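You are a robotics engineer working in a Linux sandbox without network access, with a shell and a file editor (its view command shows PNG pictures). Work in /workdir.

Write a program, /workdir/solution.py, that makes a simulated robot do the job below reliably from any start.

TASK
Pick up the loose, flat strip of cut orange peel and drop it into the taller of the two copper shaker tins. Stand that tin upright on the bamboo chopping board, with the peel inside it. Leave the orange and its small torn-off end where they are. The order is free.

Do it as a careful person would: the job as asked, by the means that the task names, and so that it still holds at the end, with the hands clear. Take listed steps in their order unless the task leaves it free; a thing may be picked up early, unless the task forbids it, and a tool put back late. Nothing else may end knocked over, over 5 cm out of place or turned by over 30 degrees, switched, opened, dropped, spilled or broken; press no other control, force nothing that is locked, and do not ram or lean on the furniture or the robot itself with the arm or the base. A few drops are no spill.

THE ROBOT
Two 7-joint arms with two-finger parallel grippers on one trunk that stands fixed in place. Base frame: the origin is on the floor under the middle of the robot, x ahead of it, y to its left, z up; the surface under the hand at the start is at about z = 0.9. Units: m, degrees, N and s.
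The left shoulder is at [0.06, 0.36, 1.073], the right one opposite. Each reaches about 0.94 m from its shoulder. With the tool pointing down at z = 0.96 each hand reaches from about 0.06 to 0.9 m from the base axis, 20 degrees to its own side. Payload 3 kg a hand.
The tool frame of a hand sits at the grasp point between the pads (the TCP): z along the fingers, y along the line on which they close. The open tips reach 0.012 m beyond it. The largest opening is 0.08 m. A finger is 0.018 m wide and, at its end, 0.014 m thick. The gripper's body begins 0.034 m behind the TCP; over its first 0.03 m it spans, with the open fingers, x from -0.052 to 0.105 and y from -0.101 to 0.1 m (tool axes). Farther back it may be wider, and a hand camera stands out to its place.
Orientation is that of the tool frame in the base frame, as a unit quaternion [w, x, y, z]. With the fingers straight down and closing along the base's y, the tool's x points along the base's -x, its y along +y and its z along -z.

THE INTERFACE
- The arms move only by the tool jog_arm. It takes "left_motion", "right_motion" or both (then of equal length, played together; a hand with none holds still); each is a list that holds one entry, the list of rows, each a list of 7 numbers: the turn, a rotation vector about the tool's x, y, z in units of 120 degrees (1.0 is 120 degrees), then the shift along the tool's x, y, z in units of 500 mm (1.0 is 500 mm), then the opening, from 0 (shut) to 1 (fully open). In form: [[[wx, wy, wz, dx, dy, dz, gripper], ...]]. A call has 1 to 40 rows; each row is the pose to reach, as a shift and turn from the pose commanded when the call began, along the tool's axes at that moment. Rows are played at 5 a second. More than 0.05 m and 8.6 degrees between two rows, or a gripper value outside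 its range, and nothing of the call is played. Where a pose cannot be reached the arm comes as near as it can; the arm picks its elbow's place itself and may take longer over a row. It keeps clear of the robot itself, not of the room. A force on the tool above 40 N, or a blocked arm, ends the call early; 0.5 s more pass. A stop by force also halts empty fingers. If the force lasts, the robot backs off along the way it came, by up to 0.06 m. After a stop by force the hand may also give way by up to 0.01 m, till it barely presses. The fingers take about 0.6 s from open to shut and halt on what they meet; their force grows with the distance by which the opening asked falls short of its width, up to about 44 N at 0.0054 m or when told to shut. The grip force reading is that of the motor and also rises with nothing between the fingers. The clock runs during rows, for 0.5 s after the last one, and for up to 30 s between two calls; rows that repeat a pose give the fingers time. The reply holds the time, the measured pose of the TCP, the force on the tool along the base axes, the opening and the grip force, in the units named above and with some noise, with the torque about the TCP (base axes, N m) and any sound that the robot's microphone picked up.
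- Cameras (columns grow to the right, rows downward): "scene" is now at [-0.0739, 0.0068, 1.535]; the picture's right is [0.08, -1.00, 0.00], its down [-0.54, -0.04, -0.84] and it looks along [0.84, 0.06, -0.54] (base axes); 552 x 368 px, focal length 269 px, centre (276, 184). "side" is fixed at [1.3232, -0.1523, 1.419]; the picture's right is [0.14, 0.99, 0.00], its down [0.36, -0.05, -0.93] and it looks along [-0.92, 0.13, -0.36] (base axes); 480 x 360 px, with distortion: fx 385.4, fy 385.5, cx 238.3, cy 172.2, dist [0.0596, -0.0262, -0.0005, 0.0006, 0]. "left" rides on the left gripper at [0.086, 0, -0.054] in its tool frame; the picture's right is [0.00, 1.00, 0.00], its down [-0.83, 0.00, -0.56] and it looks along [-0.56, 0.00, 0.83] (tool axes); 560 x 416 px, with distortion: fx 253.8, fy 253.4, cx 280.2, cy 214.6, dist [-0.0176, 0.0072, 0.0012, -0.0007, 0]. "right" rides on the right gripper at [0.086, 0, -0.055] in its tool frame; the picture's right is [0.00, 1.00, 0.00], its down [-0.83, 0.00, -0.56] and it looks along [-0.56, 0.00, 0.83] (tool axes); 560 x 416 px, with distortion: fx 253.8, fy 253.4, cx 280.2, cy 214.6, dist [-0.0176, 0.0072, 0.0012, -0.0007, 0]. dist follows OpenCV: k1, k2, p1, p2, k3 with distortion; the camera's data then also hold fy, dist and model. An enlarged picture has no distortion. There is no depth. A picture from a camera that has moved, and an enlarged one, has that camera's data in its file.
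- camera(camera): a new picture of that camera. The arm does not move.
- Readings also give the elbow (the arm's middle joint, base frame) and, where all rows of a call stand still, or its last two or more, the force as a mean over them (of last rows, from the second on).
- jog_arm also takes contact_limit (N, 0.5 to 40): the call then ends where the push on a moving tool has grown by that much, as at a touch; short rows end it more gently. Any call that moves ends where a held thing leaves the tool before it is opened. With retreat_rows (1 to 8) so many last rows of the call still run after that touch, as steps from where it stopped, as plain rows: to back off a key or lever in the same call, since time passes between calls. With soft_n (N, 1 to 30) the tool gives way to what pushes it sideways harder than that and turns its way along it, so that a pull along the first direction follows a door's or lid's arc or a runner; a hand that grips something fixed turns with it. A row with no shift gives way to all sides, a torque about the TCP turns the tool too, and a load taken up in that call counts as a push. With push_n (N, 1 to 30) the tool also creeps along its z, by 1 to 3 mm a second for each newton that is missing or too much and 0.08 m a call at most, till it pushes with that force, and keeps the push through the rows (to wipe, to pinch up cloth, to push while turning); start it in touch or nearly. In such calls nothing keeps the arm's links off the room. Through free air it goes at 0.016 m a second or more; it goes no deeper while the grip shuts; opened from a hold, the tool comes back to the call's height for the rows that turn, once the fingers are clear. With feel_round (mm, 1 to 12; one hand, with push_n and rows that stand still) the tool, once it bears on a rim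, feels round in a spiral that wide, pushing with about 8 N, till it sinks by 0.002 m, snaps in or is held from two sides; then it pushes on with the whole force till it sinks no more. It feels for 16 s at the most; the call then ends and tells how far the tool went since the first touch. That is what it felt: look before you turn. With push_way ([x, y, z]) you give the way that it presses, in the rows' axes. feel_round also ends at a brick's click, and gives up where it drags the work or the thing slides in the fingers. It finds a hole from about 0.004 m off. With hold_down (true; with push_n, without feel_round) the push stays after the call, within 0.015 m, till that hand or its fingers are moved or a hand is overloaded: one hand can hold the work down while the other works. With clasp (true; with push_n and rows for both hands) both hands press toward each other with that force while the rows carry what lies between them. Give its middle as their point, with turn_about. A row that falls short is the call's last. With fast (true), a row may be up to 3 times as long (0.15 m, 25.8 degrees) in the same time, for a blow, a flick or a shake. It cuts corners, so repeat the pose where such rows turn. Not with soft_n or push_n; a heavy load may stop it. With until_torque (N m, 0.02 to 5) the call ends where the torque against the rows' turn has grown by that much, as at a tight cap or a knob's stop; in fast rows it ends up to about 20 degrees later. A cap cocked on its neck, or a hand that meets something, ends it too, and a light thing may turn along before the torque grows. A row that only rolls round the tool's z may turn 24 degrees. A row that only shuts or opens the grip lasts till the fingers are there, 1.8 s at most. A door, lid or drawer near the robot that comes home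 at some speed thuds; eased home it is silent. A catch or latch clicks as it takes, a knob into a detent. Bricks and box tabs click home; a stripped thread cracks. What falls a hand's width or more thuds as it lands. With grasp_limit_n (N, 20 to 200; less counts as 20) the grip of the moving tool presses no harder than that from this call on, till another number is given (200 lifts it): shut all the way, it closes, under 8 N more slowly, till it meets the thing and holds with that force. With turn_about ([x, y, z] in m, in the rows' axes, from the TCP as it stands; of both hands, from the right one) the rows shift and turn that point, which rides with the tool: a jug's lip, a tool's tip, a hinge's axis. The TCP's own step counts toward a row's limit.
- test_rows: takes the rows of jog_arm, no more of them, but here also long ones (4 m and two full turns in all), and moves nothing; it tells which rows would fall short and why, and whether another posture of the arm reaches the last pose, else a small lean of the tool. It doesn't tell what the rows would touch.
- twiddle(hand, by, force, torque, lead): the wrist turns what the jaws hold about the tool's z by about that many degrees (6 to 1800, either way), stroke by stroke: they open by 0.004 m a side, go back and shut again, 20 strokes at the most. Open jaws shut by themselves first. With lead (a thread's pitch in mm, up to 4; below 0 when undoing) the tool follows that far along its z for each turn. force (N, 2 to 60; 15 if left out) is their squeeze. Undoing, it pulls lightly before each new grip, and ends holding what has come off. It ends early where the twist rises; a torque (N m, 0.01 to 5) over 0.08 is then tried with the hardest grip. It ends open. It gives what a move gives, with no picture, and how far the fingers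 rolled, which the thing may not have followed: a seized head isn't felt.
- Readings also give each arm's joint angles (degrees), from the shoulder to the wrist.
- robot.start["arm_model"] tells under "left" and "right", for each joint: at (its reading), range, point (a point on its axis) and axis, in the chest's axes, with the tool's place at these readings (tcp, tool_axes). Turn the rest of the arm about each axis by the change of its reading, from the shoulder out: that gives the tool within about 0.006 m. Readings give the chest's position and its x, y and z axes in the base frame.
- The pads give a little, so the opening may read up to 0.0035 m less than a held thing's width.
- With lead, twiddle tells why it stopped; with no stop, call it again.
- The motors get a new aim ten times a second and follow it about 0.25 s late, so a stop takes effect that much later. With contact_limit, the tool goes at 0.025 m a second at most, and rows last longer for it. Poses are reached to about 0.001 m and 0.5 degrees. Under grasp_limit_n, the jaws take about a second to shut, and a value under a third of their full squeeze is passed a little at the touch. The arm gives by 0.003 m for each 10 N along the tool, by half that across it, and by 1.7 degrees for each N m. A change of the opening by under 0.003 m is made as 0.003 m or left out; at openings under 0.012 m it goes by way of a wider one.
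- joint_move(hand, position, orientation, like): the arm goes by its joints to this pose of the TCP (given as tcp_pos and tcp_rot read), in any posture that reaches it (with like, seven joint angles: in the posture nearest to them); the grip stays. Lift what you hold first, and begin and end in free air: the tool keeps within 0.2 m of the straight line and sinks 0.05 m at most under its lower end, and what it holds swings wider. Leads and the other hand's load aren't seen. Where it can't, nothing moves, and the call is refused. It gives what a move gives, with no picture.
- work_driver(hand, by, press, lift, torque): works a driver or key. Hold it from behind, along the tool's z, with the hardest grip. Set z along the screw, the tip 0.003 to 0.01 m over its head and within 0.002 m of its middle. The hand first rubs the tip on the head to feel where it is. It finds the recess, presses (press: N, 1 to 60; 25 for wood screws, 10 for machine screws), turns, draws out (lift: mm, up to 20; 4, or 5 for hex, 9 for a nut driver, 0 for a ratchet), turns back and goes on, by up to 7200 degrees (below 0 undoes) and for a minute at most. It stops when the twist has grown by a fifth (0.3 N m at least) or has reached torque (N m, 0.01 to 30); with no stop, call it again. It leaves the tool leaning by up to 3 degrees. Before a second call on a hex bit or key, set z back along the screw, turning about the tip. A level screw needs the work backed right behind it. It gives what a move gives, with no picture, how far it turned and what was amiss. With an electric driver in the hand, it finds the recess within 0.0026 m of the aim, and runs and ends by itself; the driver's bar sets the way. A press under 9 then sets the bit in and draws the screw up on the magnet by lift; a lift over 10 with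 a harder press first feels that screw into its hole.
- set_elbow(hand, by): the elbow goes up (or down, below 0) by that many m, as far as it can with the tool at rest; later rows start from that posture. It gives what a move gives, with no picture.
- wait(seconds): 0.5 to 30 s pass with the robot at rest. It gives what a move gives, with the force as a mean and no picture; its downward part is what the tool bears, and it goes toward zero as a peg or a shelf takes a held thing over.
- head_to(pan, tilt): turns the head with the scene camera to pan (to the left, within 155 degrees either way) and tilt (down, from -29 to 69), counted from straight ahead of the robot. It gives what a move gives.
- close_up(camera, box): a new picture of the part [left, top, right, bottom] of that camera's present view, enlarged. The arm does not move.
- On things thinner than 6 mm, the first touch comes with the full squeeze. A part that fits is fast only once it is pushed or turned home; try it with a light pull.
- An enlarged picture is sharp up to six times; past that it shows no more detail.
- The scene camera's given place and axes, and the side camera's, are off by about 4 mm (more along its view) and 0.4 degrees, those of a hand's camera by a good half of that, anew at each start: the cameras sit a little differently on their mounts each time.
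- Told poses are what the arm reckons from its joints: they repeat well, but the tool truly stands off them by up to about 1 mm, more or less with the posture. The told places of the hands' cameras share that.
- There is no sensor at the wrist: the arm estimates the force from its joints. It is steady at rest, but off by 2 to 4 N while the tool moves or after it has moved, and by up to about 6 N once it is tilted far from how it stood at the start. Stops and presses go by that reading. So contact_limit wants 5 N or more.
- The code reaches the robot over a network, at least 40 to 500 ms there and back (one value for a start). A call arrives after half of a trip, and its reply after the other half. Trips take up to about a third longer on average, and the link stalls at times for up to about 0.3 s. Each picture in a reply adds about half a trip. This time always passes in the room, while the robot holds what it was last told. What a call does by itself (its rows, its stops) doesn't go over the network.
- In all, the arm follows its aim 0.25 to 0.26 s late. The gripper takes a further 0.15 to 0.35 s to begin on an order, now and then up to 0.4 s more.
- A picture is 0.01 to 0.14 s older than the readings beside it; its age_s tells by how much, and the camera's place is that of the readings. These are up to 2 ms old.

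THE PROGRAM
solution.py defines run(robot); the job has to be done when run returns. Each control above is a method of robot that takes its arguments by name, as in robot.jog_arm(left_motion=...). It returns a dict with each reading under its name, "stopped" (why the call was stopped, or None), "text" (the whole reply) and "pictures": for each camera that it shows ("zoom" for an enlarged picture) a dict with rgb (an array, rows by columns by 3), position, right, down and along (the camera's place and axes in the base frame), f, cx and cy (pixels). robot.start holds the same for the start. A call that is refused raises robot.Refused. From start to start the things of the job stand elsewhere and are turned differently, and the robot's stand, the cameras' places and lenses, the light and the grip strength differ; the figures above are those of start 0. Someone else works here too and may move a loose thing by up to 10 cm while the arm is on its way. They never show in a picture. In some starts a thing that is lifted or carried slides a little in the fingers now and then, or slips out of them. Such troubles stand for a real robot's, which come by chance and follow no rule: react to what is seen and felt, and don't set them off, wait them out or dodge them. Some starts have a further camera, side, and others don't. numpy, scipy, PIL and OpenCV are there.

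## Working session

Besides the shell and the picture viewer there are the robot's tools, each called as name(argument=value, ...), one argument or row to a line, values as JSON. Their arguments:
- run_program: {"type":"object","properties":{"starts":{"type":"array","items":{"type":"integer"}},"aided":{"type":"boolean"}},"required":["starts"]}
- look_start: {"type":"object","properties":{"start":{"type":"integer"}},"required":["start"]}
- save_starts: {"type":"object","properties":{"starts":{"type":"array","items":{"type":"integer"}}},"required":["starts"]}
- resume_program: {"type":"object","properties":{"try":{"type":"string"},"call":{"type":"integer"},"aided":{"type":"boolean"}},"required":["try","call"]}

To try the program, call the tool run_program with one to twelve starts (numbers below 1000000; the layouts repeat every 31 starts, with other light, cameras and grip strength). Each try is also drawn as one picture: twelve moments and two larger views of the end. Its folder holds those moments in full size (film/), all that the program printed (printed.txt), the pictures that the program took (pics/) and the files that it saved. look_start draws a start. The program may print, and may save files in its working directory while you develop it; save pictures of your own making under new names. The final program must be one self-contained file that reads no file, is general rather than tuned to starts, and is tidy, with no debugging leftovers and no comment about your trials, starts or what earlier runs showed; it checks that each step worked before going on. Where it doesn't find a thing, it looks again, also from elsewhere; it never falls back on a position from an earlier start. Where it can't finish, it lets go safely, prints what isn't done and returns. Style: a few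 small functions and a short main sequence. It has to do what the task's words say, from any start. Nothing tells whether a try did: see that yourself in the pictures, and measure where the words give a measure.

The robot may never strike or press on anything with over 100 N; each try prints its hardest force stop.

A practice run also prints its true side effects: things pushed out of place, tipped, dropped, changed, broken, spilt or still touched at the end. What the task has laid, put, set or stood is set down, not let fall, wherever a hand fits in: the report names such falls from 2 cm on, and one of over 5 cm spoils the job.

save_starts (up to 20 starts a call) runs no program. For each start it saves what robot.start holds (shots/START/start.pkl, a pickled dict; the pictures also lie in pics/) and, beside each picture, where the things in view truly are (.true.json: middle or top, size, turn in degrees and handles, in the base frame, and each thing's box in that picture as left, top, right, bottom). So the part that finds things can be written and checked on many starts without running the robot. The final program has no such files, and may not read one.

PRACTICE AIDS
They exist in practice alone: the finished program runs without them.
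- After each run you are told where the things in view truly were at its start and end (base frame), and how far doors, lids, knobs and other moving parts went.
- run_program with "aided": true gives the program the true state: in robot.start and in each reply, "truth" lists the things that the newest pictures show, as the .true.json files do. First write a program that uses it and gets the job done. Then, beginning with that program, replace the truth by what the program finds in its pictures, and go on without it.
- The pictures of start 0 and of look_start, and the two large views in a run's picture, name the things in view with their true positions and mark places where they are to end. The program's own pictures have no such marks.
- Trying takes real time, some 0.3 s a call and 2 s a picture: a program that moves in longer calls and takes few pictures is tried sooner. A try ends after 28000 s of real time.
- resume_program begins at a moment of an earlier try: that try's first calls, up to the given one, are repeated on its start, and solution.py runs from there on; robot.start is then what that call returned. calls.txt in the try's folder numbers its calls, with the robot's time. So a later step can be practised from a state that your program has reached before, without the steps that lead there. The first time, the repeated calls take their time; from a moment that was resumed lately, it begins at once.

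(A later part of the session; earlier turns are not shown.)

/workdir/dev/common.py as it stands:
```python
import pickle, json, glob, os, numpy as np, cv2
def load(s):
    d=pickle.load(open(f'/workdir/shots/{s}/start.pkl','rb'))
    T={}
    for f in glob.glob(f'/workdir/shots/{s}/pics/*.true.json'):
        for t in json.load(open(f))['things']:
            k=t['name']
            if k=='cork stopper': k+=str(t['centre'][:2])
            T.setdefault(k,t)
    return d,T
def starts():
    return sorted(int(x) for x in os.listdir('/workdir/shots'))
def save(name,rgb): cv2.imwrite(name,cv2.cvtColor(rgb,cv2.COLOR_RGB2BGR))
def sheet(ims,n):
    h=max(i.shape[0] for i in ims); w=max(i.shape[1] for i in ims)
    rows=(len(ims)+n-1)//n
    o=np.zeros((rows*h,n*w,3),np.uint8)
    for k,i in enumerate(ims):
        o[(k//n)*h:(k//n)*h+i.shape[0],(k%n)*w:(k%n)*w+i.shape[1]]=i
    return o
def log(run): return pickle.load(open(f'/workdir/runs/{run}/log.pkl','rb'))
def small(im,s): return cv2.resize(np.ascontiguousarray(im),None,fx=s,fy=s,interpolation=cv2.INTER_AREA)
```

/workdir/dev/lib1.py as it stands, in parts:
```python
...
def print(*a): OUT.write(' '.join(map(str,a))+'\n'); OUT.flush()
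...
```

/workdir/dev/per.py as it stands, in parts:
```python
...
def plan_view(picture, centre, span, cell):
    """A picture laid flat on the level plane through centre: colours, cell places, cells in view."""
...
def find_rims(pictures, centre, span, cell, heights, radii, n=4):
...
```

```bash
cd /workdir/dev && cat > t2.py <<'E'
from common import *; from per import *; import time
for s in [1,2,4,5,6,7,8,9]:
    L=log(f'007_start{s}')
    g=lambda tag,cam: [e for e in L if e['tag']==tag and e['cam']==cam][0]
    def test(name,es,span,cell,hs,radii):
        c=np.array(es[-1]['truth']['large copper shaker tin']['centre'])+[0,0,.088]
        t=time.time()
        rims=find_rims([e['pic'] for e in es],c+[.003,.003,0] if span==0.08 else np.array([0.58,-0.2,0]),span,cell,hs if span!=0.08 else c[2]+hs,radii,2)
        print(s,name,round(time.time()-t,1),' | '.join(('TIN%s r%.4f'%(np.round((r.centre-c)*1000,1),r.radius) if np.linalg.norm(r.centre-c)<.03 else '%s'%np.round(r.centre,2))+' %.2f'%r.score for r in rims))
    test('survey',[g('survey',c) for c in ['scene','left','right']],(0.26,0.55),0.003,np.arange(1.05,1.125,0.005),[0.043,0.045])
    test('near  ',[g('tin_high','right'),g('tin_hover','right')],0.08,0.001,np.arange(-.016,.017,.002),np.arange(.042,.0476,.001))
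    test('board ',[g('board','left'),g('board','scene')],(0.26,0.55),0.003,np.arange(1.05,1.125,0.005),[0.043,0.045])
    test('inside',[g('inside','left'),g('board','left')],0.08,0.001,np.arange(-.016,.017,.002),np.arange(.042,.0476,.001))
E
python3 t2.py | sort -k2,2 -s
```

```text
1 board  0.6 TIN[-2.  4. -0.] r0.0450 0.63 | [ 0.67 -0.07  1.06] 0.24
2 board  0.6 TIN[-2.  4.  5.] r0.0430 0.76 | [ 0.65 -0.08  1.06] 0.24
4 board  0.5 TIN[-5.  4. -0.] r0.0430 0.66 | [0.51 0.19 1.05] 0.23
5 board  0.6 TIN[-2.  1.  5.] r0.0430 0.85 | [0.63 0.07 1.05] 0.24
6 board  0.6 TIN[1. 3. 5.] r0.0430 0.60 | [0.62 0.15 1.06] 0.22
7 board  0.6 TIN[-1.  3.  5.] r0.0430 0.69 | [ 0.71 -0.09  1.09] 0.28
8 board  0.6 TIN[-0.  1.  5.] r0.0430 0.80 | [0.64 0.07 1.05] 0.24
9 board  0.6 TIN[ 2.  2. -0.] r0.0430 0.77 | [0.53 0.29 1.12] 0.21
1 inside 1.0 TIN[-1. -3.  0.] r0.0450 0.81 | [0.43 0.15 1.09] 0.11
2 inside 1.0 TIN[ 0. -3. -2.] r0.0450 0.80 | [0.53 0.07 1.08] 0.14
4 inside 0.9 TIN[-3. -2.  0.] r0.0450 0.79 | [0.54 0.17 1.1 ] 0.11
5 inside 1.0 TIN[-1. -2.  0.] r0.0450 0.81 | [0.62 0.1  1.11] 0.11
6 inside 1.0 TIN[ 0.  1. -2.] r0.0450 0.79 | [0.62 0.06 1.09] 0.14
7 inside 1.0 TIN[ 1. -4. -2.] r0.0450 0.85 | [0.45 0.16 1.1 ] 0.11
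8 inside 1.0 TIN[-1.  1.  4.] r0.0450 0.79 | [0.53 0.12 1.08] 0.11
9 inside 1.0 TIN[ 2.  1. -4.] r0.0450 0.82 | [0.62 0.11 1.11] 0.11
1 near   1.0 TIN[-1. -1. -2.] r0.0450 0.87 | [ 0.56 -0.14  1.08] 0.14
2 near   1.0 TIN[ 0.  1. -2.] r0.0450 0.85 | [ 0.61 -0.26  1.08] 0.12
4 near   1.0 TIN[-2.  2. -2.] r0.0450 0.83 | [ 0.56 -0.14  1.07] 0.15
5 near   1.0 TIN[2. 2. 0.] r0.0440 0.85 | [ 0.53 -0.17  1.08] 0.14
6 near   1.0 TIN[ 1. -1. -4.] r0.0450 0.82 | [ 0.63 -0.15  1.07] 0.17
7 near   1.0 TIN[1. 0. 0.] r0.0450 0.86 | [ 0.53 -0.13  1.08] 0.16
8 near   1.0 TIN[ 3.  3. -4.] r0.0450 0.83 | [ 0.62 -0.15  1.07] 0.13
9 near   1.0 TIN[1. 0. 2.] r0.0450 0.80 | [ 0.6  -0.24  1.09] 0.14
1 survey 0.8 TIN[ 2.  3. -6.] r0.0450 0.68 | [ 0.52 -0.65  1.05] 0.30
2 survey 0.8 TIN[ 3.  2. -1.] r0.0450 0.72 | [ 0.62 -0.36  1.08] 0.26
4 survey 0.8 TIN[-3.  4. -1.] r0.0450 0.73 | [ 0.56 -0.64  1.05] 0.30
5 survey 0.8 TIN[-0.  0.  4.] r0.0430 0.81 | [ 0.49 -0.59  1.07] 0.25
6 survey 0.8 TIN[-6. -5.  9.] r0.0430 0.72 | [ 0.74 -0.21  1.06] 0.25
7 survey 0.8 TIN[ 4.  3. -1.] r0.0450 0.77 | [ 0.61 -0.49  1.08] 0.31
8 survey 0.8 TIN[1. 1. 4.] r0.0430 0.80 | [ 0.72 -0.64  1.1 ] 0.25
9 survey 0.8 TIN[ 3. -0. -1.] r0.0450 0.80 | [ 0.5  -0.6   1.07] 0.26
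```

```bash
cd /workdir; ls; ls dev runs; cat dev/common.py dev/per.py dev/lib1.py dev/aided1.py
```

```text
dev
pics
runs
shots
solution.py
start0
dev:
aided1.py
common.py
lib1.py
motion.py
per.py
s.png
s2.png
sheet_left.png
sheet_right.png
sheet_scene.png
show.py
t1.py
t2.py

runs:
003_start0
004_start0
005_start0
006_start0
007_start1
007_start10
007_start2
007_start3
007_start4
007_start5
007_start6
007_start7
007_start8
007_start9
008_start10
008_start3
009_start10
009_start3
010_start3
011_start3
012_start3
import pickle, json, glob, os, numpy as np, cv2
def load(s):
    d=pickle.load(open(f'/workdir/shots/{s}/start.pkl','rb'))
    T={}
    for f in glob.glob(f'/workdir/shots/{s}/pics/*.true.json'):
        for t in json.load(open(f))['things']:
            k=t['name']
            if k=='cork stopper': k+=str(t['centre'][:2])
            T.setdefault(k,t)
    return d,T
def starts():
    return sorted(int(x) for x in os.listdir('/workdir/shots'))
def save(name,rgb): cv2.imwrite(name,cv2.cvtColor(rgb,cv2.COLOR_RGB2BGR))
def sheet(ims,n):
    h=max(i.shape[0] for i in ims); w=max(i.shape[1] for i in ims)
    rows=(len(ims)+n-1)//n
    o=np.zeros((rows*h,n*w,3),np.uint8)
    for k,i in enumerate(ims):
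        o[(k//n)*h:(k//n)*h+i.shape[0],(k%n)*w:(k%n)*w+i.shape[1]]=i
    return o
def log(run): return pickle.load(open(f'/workdir/runs/{run}/log.pkl','rb'))
def small(im,s): return cv2.resize(np.ascontiguousarray(im),None,fx=s,fy=s,interpolation=cv2.INTER_AREA)
import cv2, numpy as np
from scipy import ndimage
from collections import namedtuple
COUNTER_Z=0.90
Rim=namedtuple('Rim','centre radius score')

def project(picture, points):
    """Pixel columns and rows of points given in the base frame."""
    rays = np.asarray(points, float) - picture["position"]
    depth = np.maximum(rays @ picture["along"], 1e-3)
    x, y = (np.clip(rays @ picture[axis] / depth, -2, 2) for axis in ("right", "down"))
    k1, k2, p1, p2, _ = picture.get("dist", np.zeros(5))
    r2 = x * x + y * y
    gain = 1 + k1 * r2 + k2 * r2 * r2
    u = x * gain + 2 * p1 * x * y + p2 * (r2 + 2 * x * x)
    v = y * gain + 2 * p2 * x * y + p1 * (r2 + 2 * y * y)
    return picture["cx"] + picture["f"] * u - 0.5, picture["cy"] + picture.get("fy", picture["f"]) * v - 0.5

def plan_view(picture, centre, span, cell):
    """A picture laid flat on the level plane through centre: colours, cell places, cells in view."""
    xs, ys = (np.arange(-round(s / cell), round(s / cell) + 1) * cell for s in np.broadcast_to(span, 2))
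    grid = centre + np.stack(np.meshgrid(xs, ys, [0.0], indexing="ij"), -1)[:, :, 0]
    u, v = (a.astype(np.float32) for a in project(picture, grid))
    rgb = np.asarray(picture["rgb"], np.float32)
    seen = (u >= 0) & (u <= rgb.shape[1] - 1) & (v >= 0) & (v <= rgb.shape[0] - 1)
    return cv2.remap(rgb, u, v, cv2.INTER_LINEAR, borderMode=cv2.BORDER_REPLICATE), grid, seen

def ring_votes(picture, centre, span, cell, radii):
    """For each radius and cell: how well edges in the picture follow a level circle there."""
    view, grid, seen = plan_view(picture, centre, span, cell)
    tone = cv2.GaussianBlur(np.log(view + 15), (0, 0), 0.8)
    slope = np.gradient(tone, axis=0) + 1j * np.gradient(tone, axis=1)
    edge = (slope ** 2).mean(2) * seen
    strength = np.sqrt(np.abs(edge))
    edge = edge / (strength + 1e-6) / (0.5 * strength + cv2.GaussianBlur(strength, (0, 0), 2.5) + 0.015)
    reach = np.arange(-int(max(radii) / cell) - 3, int(max(radii) / cell) + 4)
    offset = reach[:, None] + 1j * reach
    votes = []
    for radius in radii:
        ring = np.exp(-0.5 * ((np.abs(offset) - radius / cell) / 0.7) ** 2)
        kernel = ring / ring.sum() * np.exp(2j * np.angle(offset))
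        votes.append(sum(cv2.filter2D(part(edge).astype(np.float32), -1, part(kernel), borderType=cv2.BORDER_CONSTANT) for part in (np.real, np.imag)))
    return np.array(votes), grid

def find_rims(pictures, centre, span, cell, heights, radii, n=4):
    best=None
    S=[];
    for z in heights:
        found=[ring_votes(p, np.r_[centre[:2], z], span, cell, radii) for p in pictures]
        v=np.sort(np.maximum([f[0] for f in found],0),axis=0)[-2:]
        S.append(np.sqrt(v[0]*v[-1]))
    S=np.array(S); grid=found[0][1]; out=[]
    for _ in range(n):
        k,r,i,j=np.unravel_index(S.argmax(),S.shape)
        out.append(Rim(np.r_[grid[i,j,:2],heights[k]],radii[r],float(S[k,r,i,j])))
        S[:,:,np.linalg.norm(grid-grid[i,j],axis=2)<0.07]=0
    return out
import pickle, numpy as np, cv2
from scipy.spatial.transform import Rotation as Rot
DOWN=np.diag([-1.,1,-1]); UP=np.array([0,0,1.])
def aim(yaw=0,lean=0,roll=0): return Rot.from_euler('ZYX',[yaw,lean,roll],degrees=True).as_matrix()@DOWN
LOG=[]; T={}
OUT=open('out.txt','w')
def print(*a): OUT.write(' '.join(map(str,a))+'\n'); OUT.flush()
def note(r):
    for t in r.get('truth',[]) or []: 
        old=T.get(t['name'])
        if old and 'centre' in t and 'cork' not in t['name'] and np.linalg.norm(np.subtract(old['centre'],t['centre']))>0.002: print('   TRUTH',t['name'],old['centre'],'->',t['centre'],t.get('tilt'),t.get('corners',''))
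        T[t['name']]=t
def look(robot,cam,tag):
    r=robot.camera(camera=cam); note(r)
    LOG.append(dict(tag=tag,cam=cam,pic=r['pictures'][cam],truth=dict(T),r={k:v for k,v in r.items() if k!='pictures'}))
    pickle.dump(LOG,open('log.pkl','wb'))
    return r
class Arm:
    def __init__(s,robot,side):
        s.robot,s.side,s.grip=robot,side,1.0; s.read(robot.start)
    def read(s,r):
        w,x,y,z=r[s.side+'_tcp_rot']; s.r=r
        s.p,s.R=np.array(r[s.side+'_tcp_pos']),Rot.from_quat([x,y,z,w]).as_matrix()
        s.opening=r[s.side+'_opening']; note(r)
    def rows(s,p,R,step):
        d=s.R.T@(np.array(p)-s.p); w=Rot.from_matrix(s.R.T@R).as_rotvec(degrees=True)
        n=int(min(40,max(1,np.ceil(1.5*np.linalg.norm(d)/step),np.ceil(1.5*np.linalg.norm(w)/8))))
        return [[*map(float,w*u/120),*map(float,d*u/.5),s.grip] for u in [3*t*t-2*t**3 for t in np.arange(1,n+1)/n]]
    def move(s,p,R=None,step=0.045,**kw):
        R=s.R if R is None else R
        s.read(s.robot.jog_arm(**{s.side+'_motion':[s.rows(p,R,step)]},**kw)); r=s.r
        print(s.side,'t',r['time_s'],np.round(s.p,4),'err',round(np.linalg.norm(s.p-p),4),round(np.degrees(Rot.from_matrix(s.R.T@R).magnitude()),1),'F',r[s.side+'_contact_force'],'o',s.opening,r[s.side+'_grip_force'],(r['stopped'] or '')[:70],[l for l in r['text'].split('\n') if 'sound' in l or 'heard' in l])
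    def jaws(s,o,**kw):
        s.grip=o/0.08
        s.read(s.robot.jog_arm(**{s.side+'_motion':[[[0,0,0,0,0,0,s.grip]]*3]},**kw)); r=s.r
        print(s.side,'jaws',o,s.opening,r[s.side+'_grip_force'],r[s.side+'_contact_force'],r['stopped'],[l for l in r['text'].split('\n') if 'sound' in l or 'heard' in l])
import pickle, numpy as np, cv2
from scipy.spatial.transform import Rotation as Rot
DOWN=np.diag([-1.,1,-1]); UP=np.array([0,0,1.])
def aim(yaw=0,lean=0,roll=0): return Rot.from_euler('ZYX',[yaw,lean,roll],degrees=True).as_matrix()@DOWN
LOG=[]; T={}
def note(r):
    for t in r.get('truth',[]) or []: 
        old=T.get(t['name'])
        if old and 'centre' in t and 'cork' not in t['name'] and np.linalg.norm(np.subtract(old['centre'],t['centre']))>0.002: print('   TRUTH',t['name'],old['centre'],'->',t['centre'],t.get('tilt'),t.get('corners',''))
        T[t['name']]=t
def look(robot,cam,tag):
    r=robot.camera(camera=cam); note(r)
    LOG.append(dict(tag=tag,cam=cam,pic=r['pictures'][cam],truth=dict(T),r={k:v for k,v in r.items() if k!='pictures'}))
    pickle.dump(LOG,open('log.pkl','wb'))
    return r
class Arm:
    def __init__(s,robot,side):
        s.robot,s.side,s.grip=robot,side,1.0; s.read(robot.start)
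    def read(s,r):
        w,x,y,z=r[s.side+'_tcp_rot']; s.r=r
        s.p,s.R=np.array(r[s.side+'_tcp_pos']),Rot.from_quat([x,y,z,w]).as_matrix()
        s.opening=r[s.side+'_opening']; note(r)
    def rows(s,p,R,step):
        d=s.R.T@(np.array(p)-s.p); w=Rot.from_matrix(s.R.T@R).as_rotvec(degrees=True)
        n=int(min(40,max(1,np.ceil(1.5*np.linalg.norm(d)/step),np.ceil(1.5*np.linalg.norm(w)/8))))
        return [[*map(float,w*u/120),*map(float,d*u/.5),s.grip] for u in [3*t*t-2*t**3 for t in np.arange(1,n+1)/n]]
    def move(s,p,R=None,step=0.045,**kw):
        R=s.R if R is None else R
        s.read(s.robot.jog_arm(**{s.side+'_motion':[s.rows(p,R,step)]},**kw)); r=s.r
        print(s.side,'t',r['time_s'],np.round(s.p,4),'err',round(np.linalg.norm(s.p-p),4),round(np.degrees(Rot.from_matrix(s.R.T@R).magnitude()),1),'F',r[s.side+'_contact_force'],'o',s.opening,r[s.side+'_grip_force'],(r['stopped'] or '')[:70],[l for l in r['text'].split('\n') if 'sound' in l or 'heard' in l])
    def jaws(s,o,**kw):
        s.grip=o/0.08
        s.read(s.robot.jog_arm(**{s.side+'_motion':[[[0,0,0,0,0,0,s.grip]]*3]},**kw)); r=s.r
        print(s.side,'jaws',o,s.opening,r[s.side+'_grip_force'],r[s.side+'_contact_force'],r['stopped'],[l for l in r['text'].split('\n') if 'sound' in l or 'heard' in l])
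def run(robot):
    L,R=Arm(robot,'left'),Arm(robot,'right')
    robot.head_to(pan=-10,tilt=42)
    L.move([0.56,0.27,1.28],aim(0,10)); R.move([0.52,-0.30,1.33],aim(0,15))
    for c in ['scene','left','right']: look(robot,c,'survey')
    N='large copper shaker tin'
    rim=lambda: np.array(T[N]['centre'])+[0,0,0.088]
    for k in range(3):
        c=rim()
        R.grip=0.5
        R.move(c+[0,-0.044,0.14],aim(0,0,0)); look(robot,'right','tin_high')
        c=rim()
        R.move(c+[0,-0.048,0.05],aim(0,0,5)); look(robot,'right','tin_hover')
        if np.linalg.norm(c-rim())<0.004: break
    R.move(c+[0,-0.0435,-0.016],step=0.02); look(robot,'right','tin_in')
    R.jaws(0); look(robot,'right','tin_held')
    R.move(R.p+[0,0,0.045],step=0.015); look(robot,'right','tin_lift')
    b=np.array(T['chopping board']['top'])+[-0.072,-0.09,0]
    R.move([b[0],b[1]-0.0435,R.p[2]],step=0.025); look(robot,'right','tin_carry'); look(robot,'scene','tin_carry')
    R.move(R.p-[0,0,0.04],step=0.004,contact_limit=5)
    R.jaws(0.03); R.move(R.p+[0,-0.005,0.07]); look(robot,'right','tin_set')
    R.move([0.45,-0.25,1.3],aim())
    L.move([0.60,0.17,1.25],aim(0,10)); look(robot,'left','board'); look(robot,'scene','board')
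    for k in range(3):
        c=np.array(T['orange peel']['centre'])
        L.grip=0.7
        L.move(c+[0.04,0,0.16],aim(0,15)); look(robot,'left','peel_high')
        c=np.array(T['orange peel']['centre']); q=np.array(T['orange peel']['corners'])
        u=(q[2]+q[3]-q[0]-q[1]); yaw=(np.degrees(np.arctan2(u[1],u[0]))+90)%180-90; u/=np.linalg.norm(u)
        print('yaw',yaw)
        L.move(c+0.015*u+[0,0,0.06],aim(yaw,20)); look(robot,'left','peel_hover')
        if np.linalg.norm(c-T['orange peel']['centre'])<0.004: break
    print(robot.test_rows(left_motion=[L.rows([0.9,0.1,1.0],L.R,0.1)]))
    g=c+0.005*u
    L.move([g[0],g[1],0.945],step=0.02)
    L.move([g[0],g[1],0.925],step=0.002,contact_limit=5)
    L.move(L.p+[0,0,0.001]); look(robot,'left','peel_in')
    L.jaws(0,grasp_limit_n=20); look(robot,'left','peel_held')
    L.move(L.p+[0.01,0,0.06],step=0.02); look(robot,'left','peel_lift')
    c=rim()
    L.move([L.p[0]-0.03,L.p[1],c[2]+0.06],aim(0,10),step=0.03); look(robot,'left','peel_up')
    L.move(c+[0,0,0.06],aim(0,0),step=0.03); look(robot,'left','peel_over')
    L.move(c+[0,0,0.0],step=0.02)
    L.jaws(0.045)
    L.move(c+[0,0,0.06]); L.grip=1
    L.move(c+[0.06,0,0.12],aim(0,20)); look(robot,'left','inside')
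    L.move([0.5,0.3,1.3],aim())
```

View /workdir/start0/pics/000_scene.png

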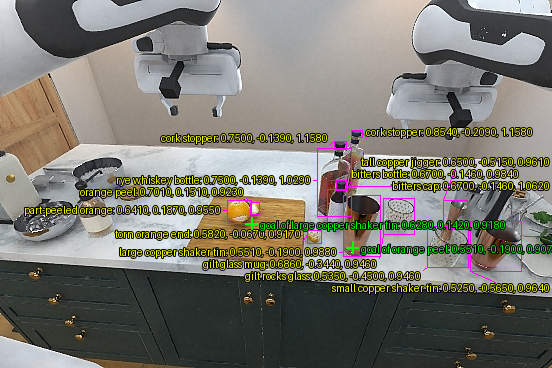

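```bash
cd /workdir/dev; cat show.py; python3 - <<'E'
from common import *
from per import *
ims=[]
for s in [1,2,4,5]:
    L=log(f'007_start{s}')
    for tag,cam in [('survey','left'),('board','left'),('peel_high','left')]:
        e=[e for e in L if e['tag']==tag and e['cam']==cam][0]
        ims.append(e['pic']['rgb'])
save('s.png',sheet(ims,3))
E
```

```text
import sys
from common import *
def show(run,tags,n=3,out='s.png',scale=1):
    L=pickle.load(open(f'/workdir/runs/{run}/log.pkl','rb'))
    ims=[]
    for e in L:
        if tags and not any(e['tag'].startswith(t) for t in tags): continue
        im=np.ascontiguousarray(e['pic']['rgb']).copy()
        if scale!=1: im=cv2.resize(im,None,fx=scale,fy=scale,interpolation=cv2.INTER_AREA)
        cv2.putText(im,e['tag']+' '+e['cam'],(4,14),0,.5,(0,255,0),1); ims.append(im)
    save('/workdir/dev/'+out,sheet(ims,n))
if __name__=='__main__': show(sys.argv[1],sys.argv[2:])
```

View /workdir/dev/s.png

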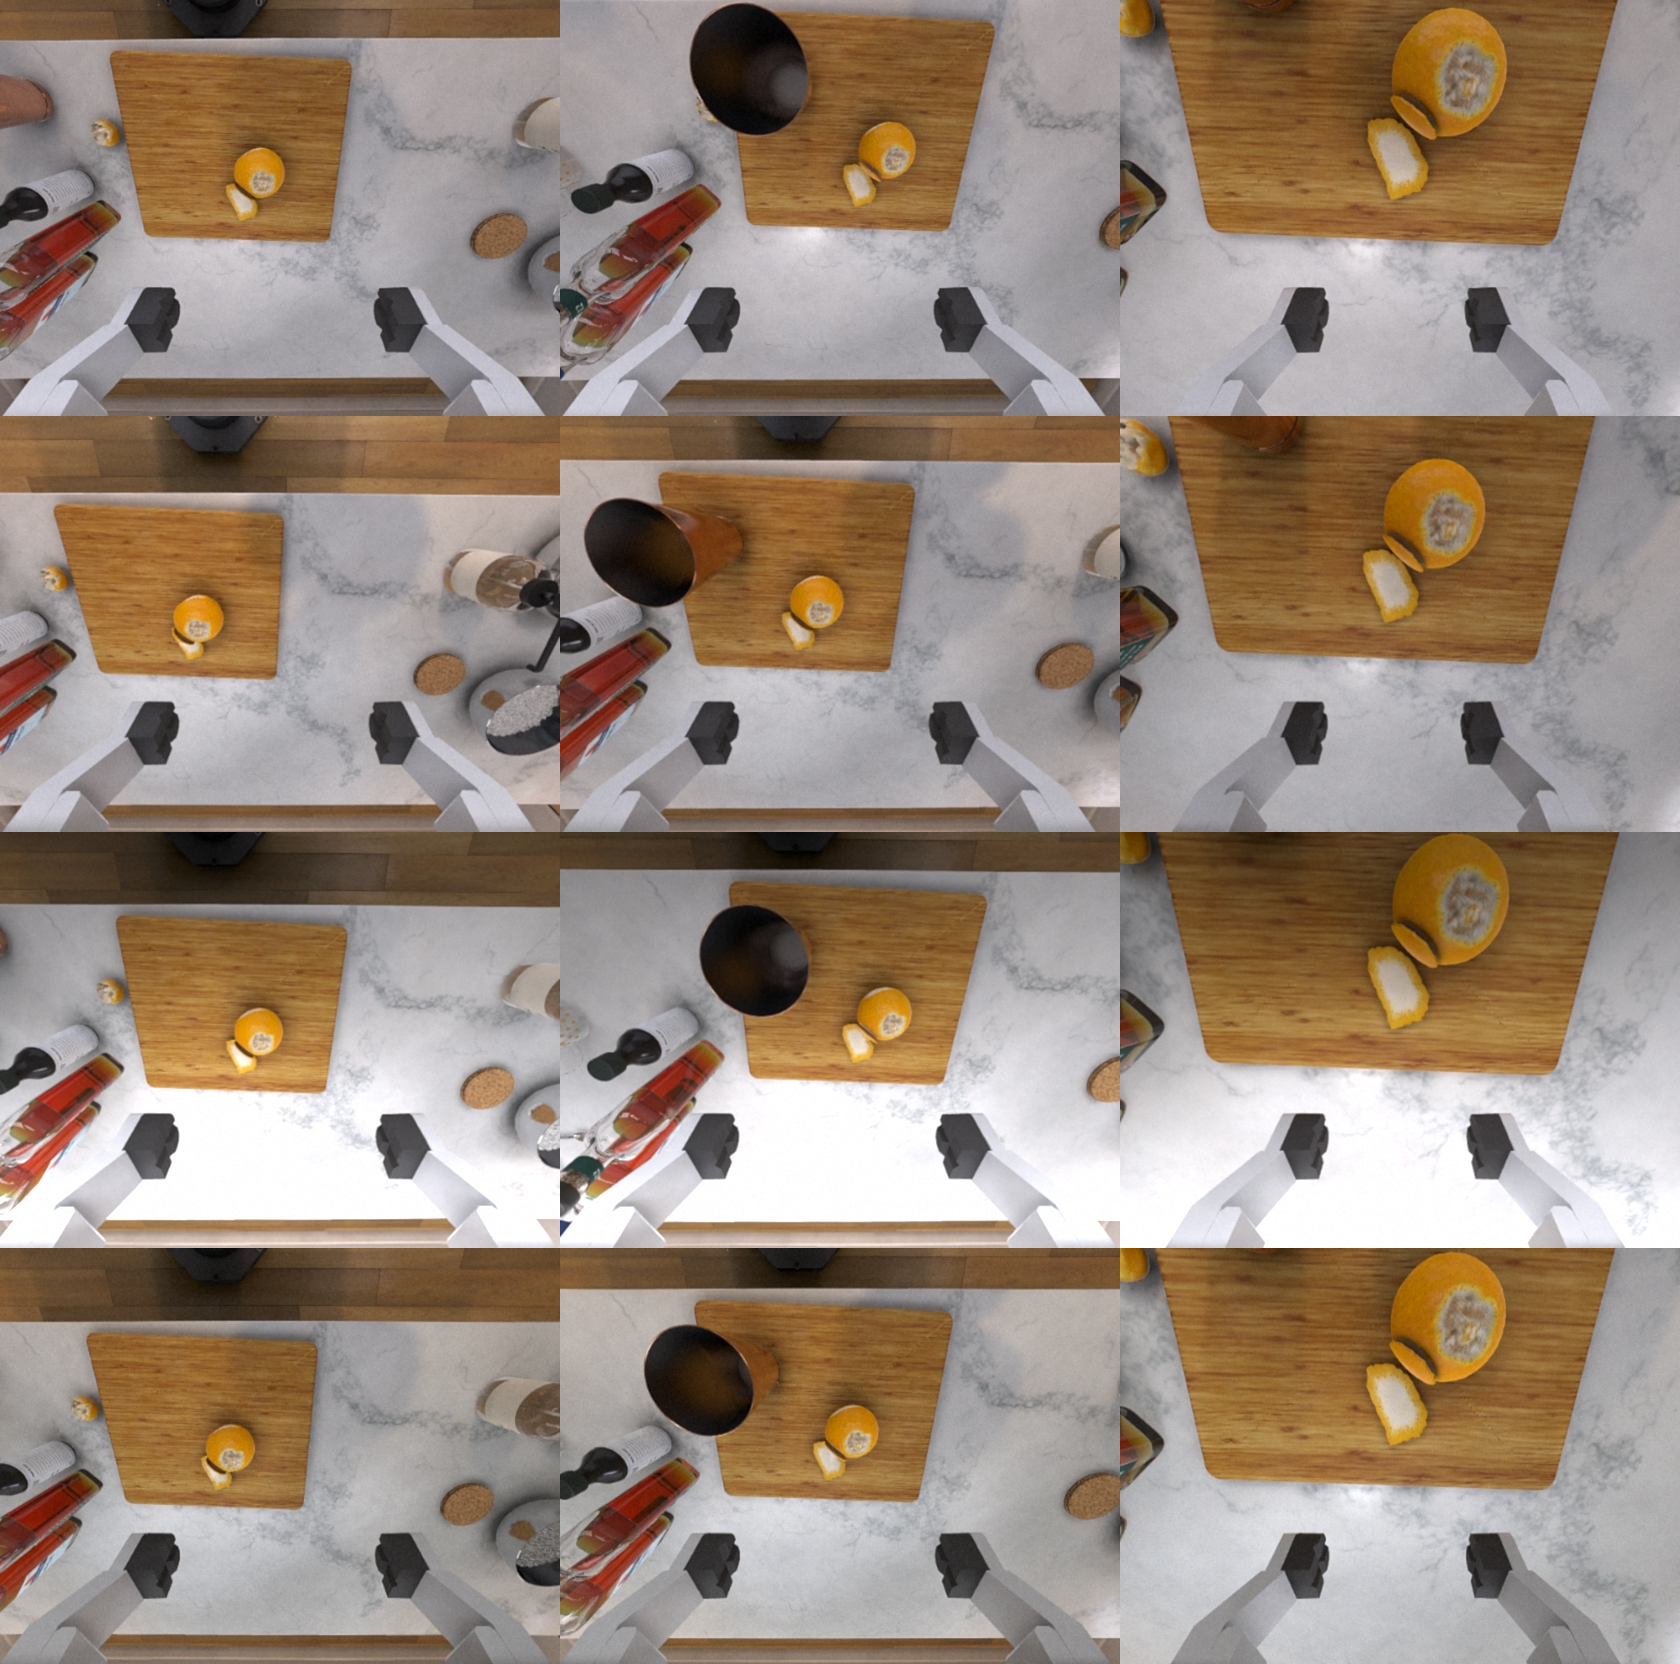

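```bash
cd /workdir/dev; python3 - <<'E'
from common import *
for s in range(31):
    d,T=load(s)
    b=np.array(T['chopping board']['top']); 
    f=lambda n: np.round(np.array(T[n]['centre'])-b,3)[:2] if n in T else None
    print(s,b[:2],T['chopping board'].get('turn'),'or',f('part-peeled orange'),'peel',f('orange peel'),T.get('orange peel',{}).get('turn'),'end',f('torn orange end'),'tin',f('large copper shaker tin'), 'side' in d['pictures'])
print(T['orange peel']);print(T['chopping board']); print(T['part-peeled orange']); print(T.keys())
E
```

```text
0 [0.628 0.142] None or [0.013 0.045] peel [0.073 0.009] None end [-0.046 -0.209] tin [-0.077 -0.332] True
1 [0.578 0.193] None or None peel [0.073 0.009] None end None tin [-0.096 -0.321] True
2 [0.628 0.093] None or [0.013 0.045] peel [0.073 0.009] None end None tin [-0.102 -0.34 ] True
3 [0.628 0.142] None or [0.013 0.045] peel [0.073 0.009] None end None tin [-0.086 -0.399] True
4 [0.628 0.192] None or None peel [0.073 0.009] None end None tin [-0.132 -0.393] True
5 [0.628 0.143] None or [0.013 0.045] peel [0.073 0.009] None end None tin [-0.117 -0.394] True
6 [0.628 0.093] None or [0.013 0.045] peel [0.073 0.009] None end None tin [-0.066 -0.303] True
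7 [0.578 0.192] None or [0.013 0.045] peel [0.073 0.009] None end None tin [-0.101 -0.392] True
8 [0.628 0.143] None or [0.013 0.045] peel [0.073 0.009] None end None tin [-0.067 -0.353] True
9 [0.628 0.142] None or [0.013 0.045] peel [0.073 0.009] None end [-0.046 -0.209] tin [-0.099 -0.354] True
10 [0.628 0.192] None or [0.013 0.045] peel [0.073 0.009] None end None tin [-0.104 -0.334] True
11 [0.578 0.092] None or None peel [0.073 0.009] None end None tin [-0.073 -0.311] True
12 [0.578 0.143] None or None peel [0.073 0.009] None end None tin [-0.075 -0.3  ] True
13 [0.628 0.142] None or [0.013 0.045] peel [0.073 0.009] None end None tin [-0.098 -0.38 ] True
14 [0.578 0.143] None or [0.013 0.045] peel [0.073 0.009] None end [-0.046 -0.21 ] tin [-0.101 -0.326] True
15 [0.578 0.092] None or [0.013 0.045] peel [0.073 0.009] None end None tin [-0.124 -0.39 ] True
16 [0.628 0.142] None or [0.013 0.045] peel [0.073 0.009] None end [-0.046 -0.209] tin [-0.102 -0.311] True
17 [0.628 0.142] None or None peel [0.073 0.009] None end None tin [-0.086 -0.355] True
18 [0.628 0.192] None or [0.013 0.045] peel [0.073 0.009] None end None tin [-0.07  -0.324] True
19 [0.628 0.143] None or [0.013 0.045] peel [0.073 0.009] None end None tin [-0.113 -0.335] True
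20 [0.578 0.093] None or [0.013 0.045] peel [0.073 0.009] None end [-0.046 -0.21 ] tin [-0.105 -0.313] True
21 [0.578 0.192] None or [0.013 0.045] peel [0.073 0.009] None end None tin [-0.099 -0.299] True
22 [0.628 0.142] None or [0.013 0.045] peel [0.073 0.009] None end [-0.046 -0.209] tin [-0.067 -0.352] True
23 [0.578 0.093] None or [0.013 0.045] peel [0.073 0.009] None end None tin [-0.088 -0.431] True
24 [0.628 0.193] None or [0.013 0.045] peel [0.073 0.009] None end None tin [-0.054 -0.289] True
25 [0.578 0.093] None or [0.013 0.045] peel [0.073 0.009] None end [-0.046 -0.21 ] tin [-0.088 -0.304] True
26 [0.628 0.143] None or [0.013 0.045] peel [0.073 0.009] None end None tin [-0.127 -0.313] True
27 [0.628 0.192] None or [0.013 0.045] peel [0.073 0.009] None end [-0.046 -0.209] tin [-0.109 -0.43 ] True
28 [0.578 0.143] None or None peel [0.073 0.009] None end None tin [-0.088 -0.438] True
29 [0.628 0.143] None or None peel [0.073 0.009] None end None tin [-0.076 -0.427] True
30 [0.628 0.142] None or [0.013 0.045] peel [0.073 0.009] None end None tin [-0.06  -0.325] True
{'name': 'orange peel', 'centre': [0.701, 0.151, 0.923], 'corners': [[0.67, 0.151, 0.923], [0.676, 0.13, 0.926], [0.732, 0.146, 0.924], [0.714, 0.175, 0.925]], 'top_z': 0.928, 'box': [294, 287, 323, 313]}
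{'name': 'chopping board', 'top': [0.628, 0.142, 0.918], 'size': [0.33, 0.28], 'yaw': 88.0}
{'name': 'part-peeled orange', 'centre': [0.641, 0.187, 0.955], 'size': [0.079, 0.078, 0.074], 'yaw': 90.0, 'tilt': 0, 'foot_top_z': [0.919, 0.992], 'box': [308, 251, 351, 293]}
dict_keys(['orange peel', 'large copper shaker tin', 'chopping board', 'cork stopper[0.75, -0.139]', 'bitters cap', 'cork stopper[0.854, -0.209]', 'part-peeled orange', 'half-lifted orange peel', 'gilt glass mug', 'bitters bottle', 'rye whiskey bottle', 'tall copper jigger', 'bamboo chopping board', 'gilt rocks glass', 'wheat whiskey bottle'])
```

```bash
cd /workdir/dev; cat > t3.py <<'E'
from common import *
from per import *
ims=[]
for s in [1,2,4,5,6,7,8,9]:
    L=log(f'007_start{s}')
    e=[e for e in L if e['tag']=='peel_high'][0]
    c=np.array(e['truth']['orange peel']['centre'])
    v,g,seen=plan_view(e['pic'],np.r_[c[:2]-[0.03,0],0.924],0.10,0.001)
    v=cv2.GaussianBlur(v,(0,0),0.8)
    R,G,B=(v[...,i]+2 for i in range(3))
    a=np.clip(B/R*2,0,1)*255; b=np.clip((G/R-0.45)*2.5,0,1)*255; cc=np.clip((R-B),0,255)
    ims+= [v.astype(np.uint8)]+[cv2.applyColorMap(x.astype(np.uint8),cv2.COLORMAP_JET)[...,::-1] for x in (a,b,cc)]
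save('s.png',sheet(ims,8))
E
python3 t3.py
```

```text
(no output)
```

View /workdir/dev/s.png

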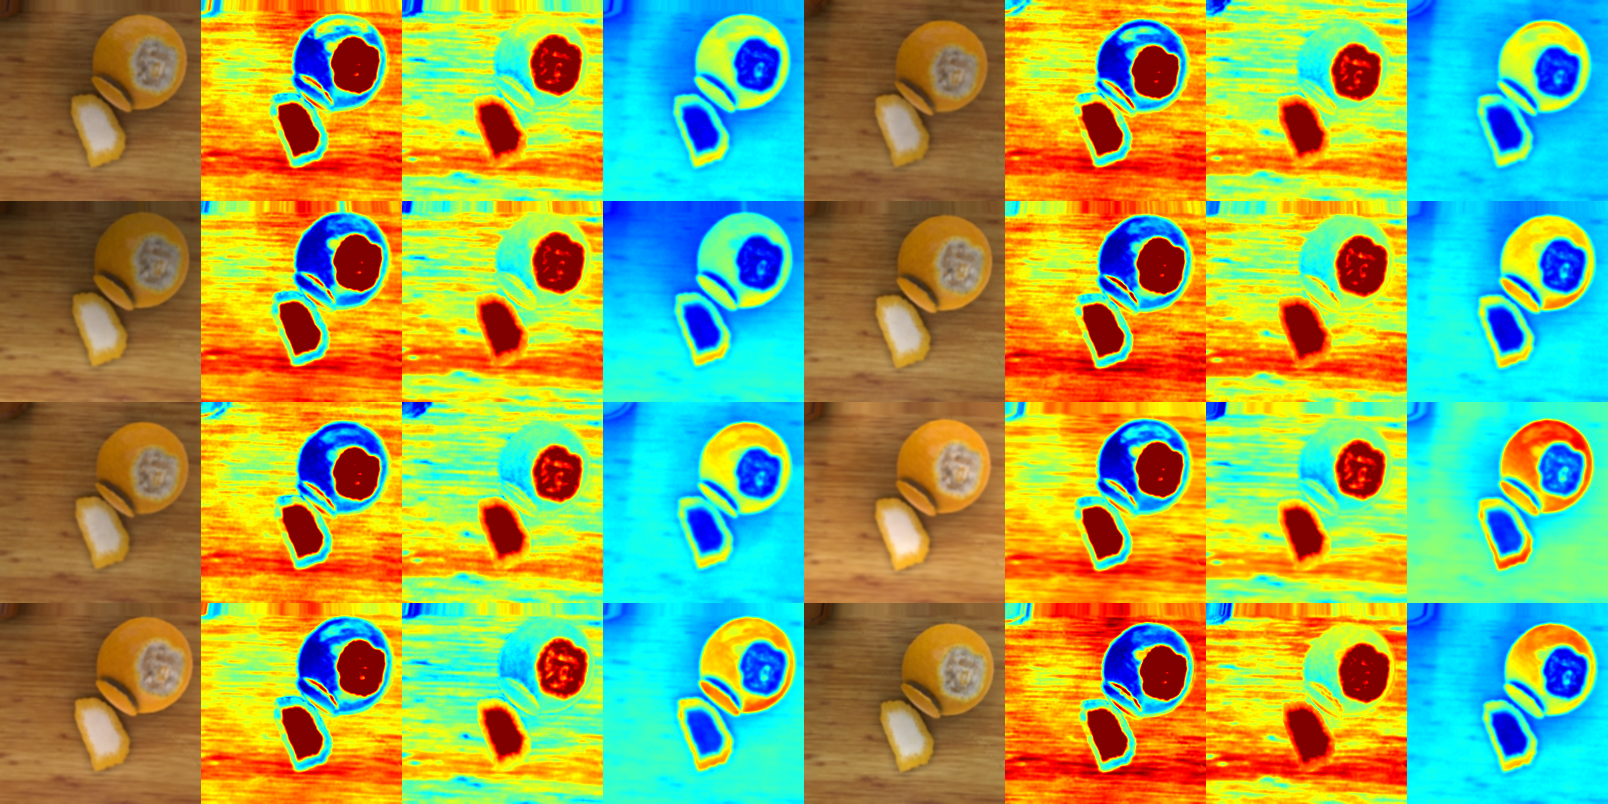

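```bash
cd /workdir/dev; python3 - <<'E'
from common import *
ims=[]
for s in [2,7]:
    L=log(f'007_start{s}')
    for tag in ['peel_hover','peel_in','peel_held','peel_lift','peel_over','inside']:
        e=[e for e in L if e['tag']==tag][0]
        ims.append(e['pic']['rgb'])
save('s.png',small(sheet(ims,3),0.85))
E
cat ../runs/007_start2/out.txt 2>/dev/null | tail -22; cat motion.py | head -60
```

```text
import numpy as np, cv2
from scipy.spatial.transform import Rotation as Rot

def pose(r, hand):
    w,x,y,z = r[hand+'_tcp_rot']
    return np.array(r[hand+'_tcp_pos'],float), Rot.from_quat([x,y,z,w]).as_matrix()
DOWN=np.diag([-1.,1,-1])
def rz(a): return Rot.from_euler('z',a,degrees=True).as_matrix()
def ry(a): return Rot.from_euler('y',a,degrees=True).as_matrix()
def rx(a): return Rot.from_euler('x',a,degrees=True).as_matrix()
class B:
    def __init__(s,robot): s.robot=robot; s.r=robot.start
    def rows(s,hand,p,R,g,step=0.04,ang=8):
        p0,R0=pose(s.r,hand)
        d=R0.T@(np.array(p)-p0); w=Rot.from_matrix(R0.T@R).as_rotvec(degrees=True)
        n=int(max(1,np.ceil(np.linalg.norm(d)/step),np.ceil(np.linalg.norm(w)/ang)))
        return [[*(w*k/n/120),*(d*k/n/.5),g] for k in range(1,n+1)]
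    def go(s,hand,p,R,g=1,step=0.04,ang=8,**kw):
        rows=s.rows(hand,p,R,g,step,ang)
        s.r=s.robot.jog_arm(**{hand+'_motion':[[[float(v) for v in r] for r in rows]]},**kw)
        q,Q=pose(s.r,hand)
        print(hand,'t',s.r['time_s'],'err',np.round(q-p,4),round(np.degrees(Rot.from_matrix(Q.T@R).magnitude()),1),s.r['stopped'],list(s.r['pictures']),s.r[hand+'_joint angles'],s.r[hand+'_contact_force'],s.r[hand+'_opening'])
        return s.r
```

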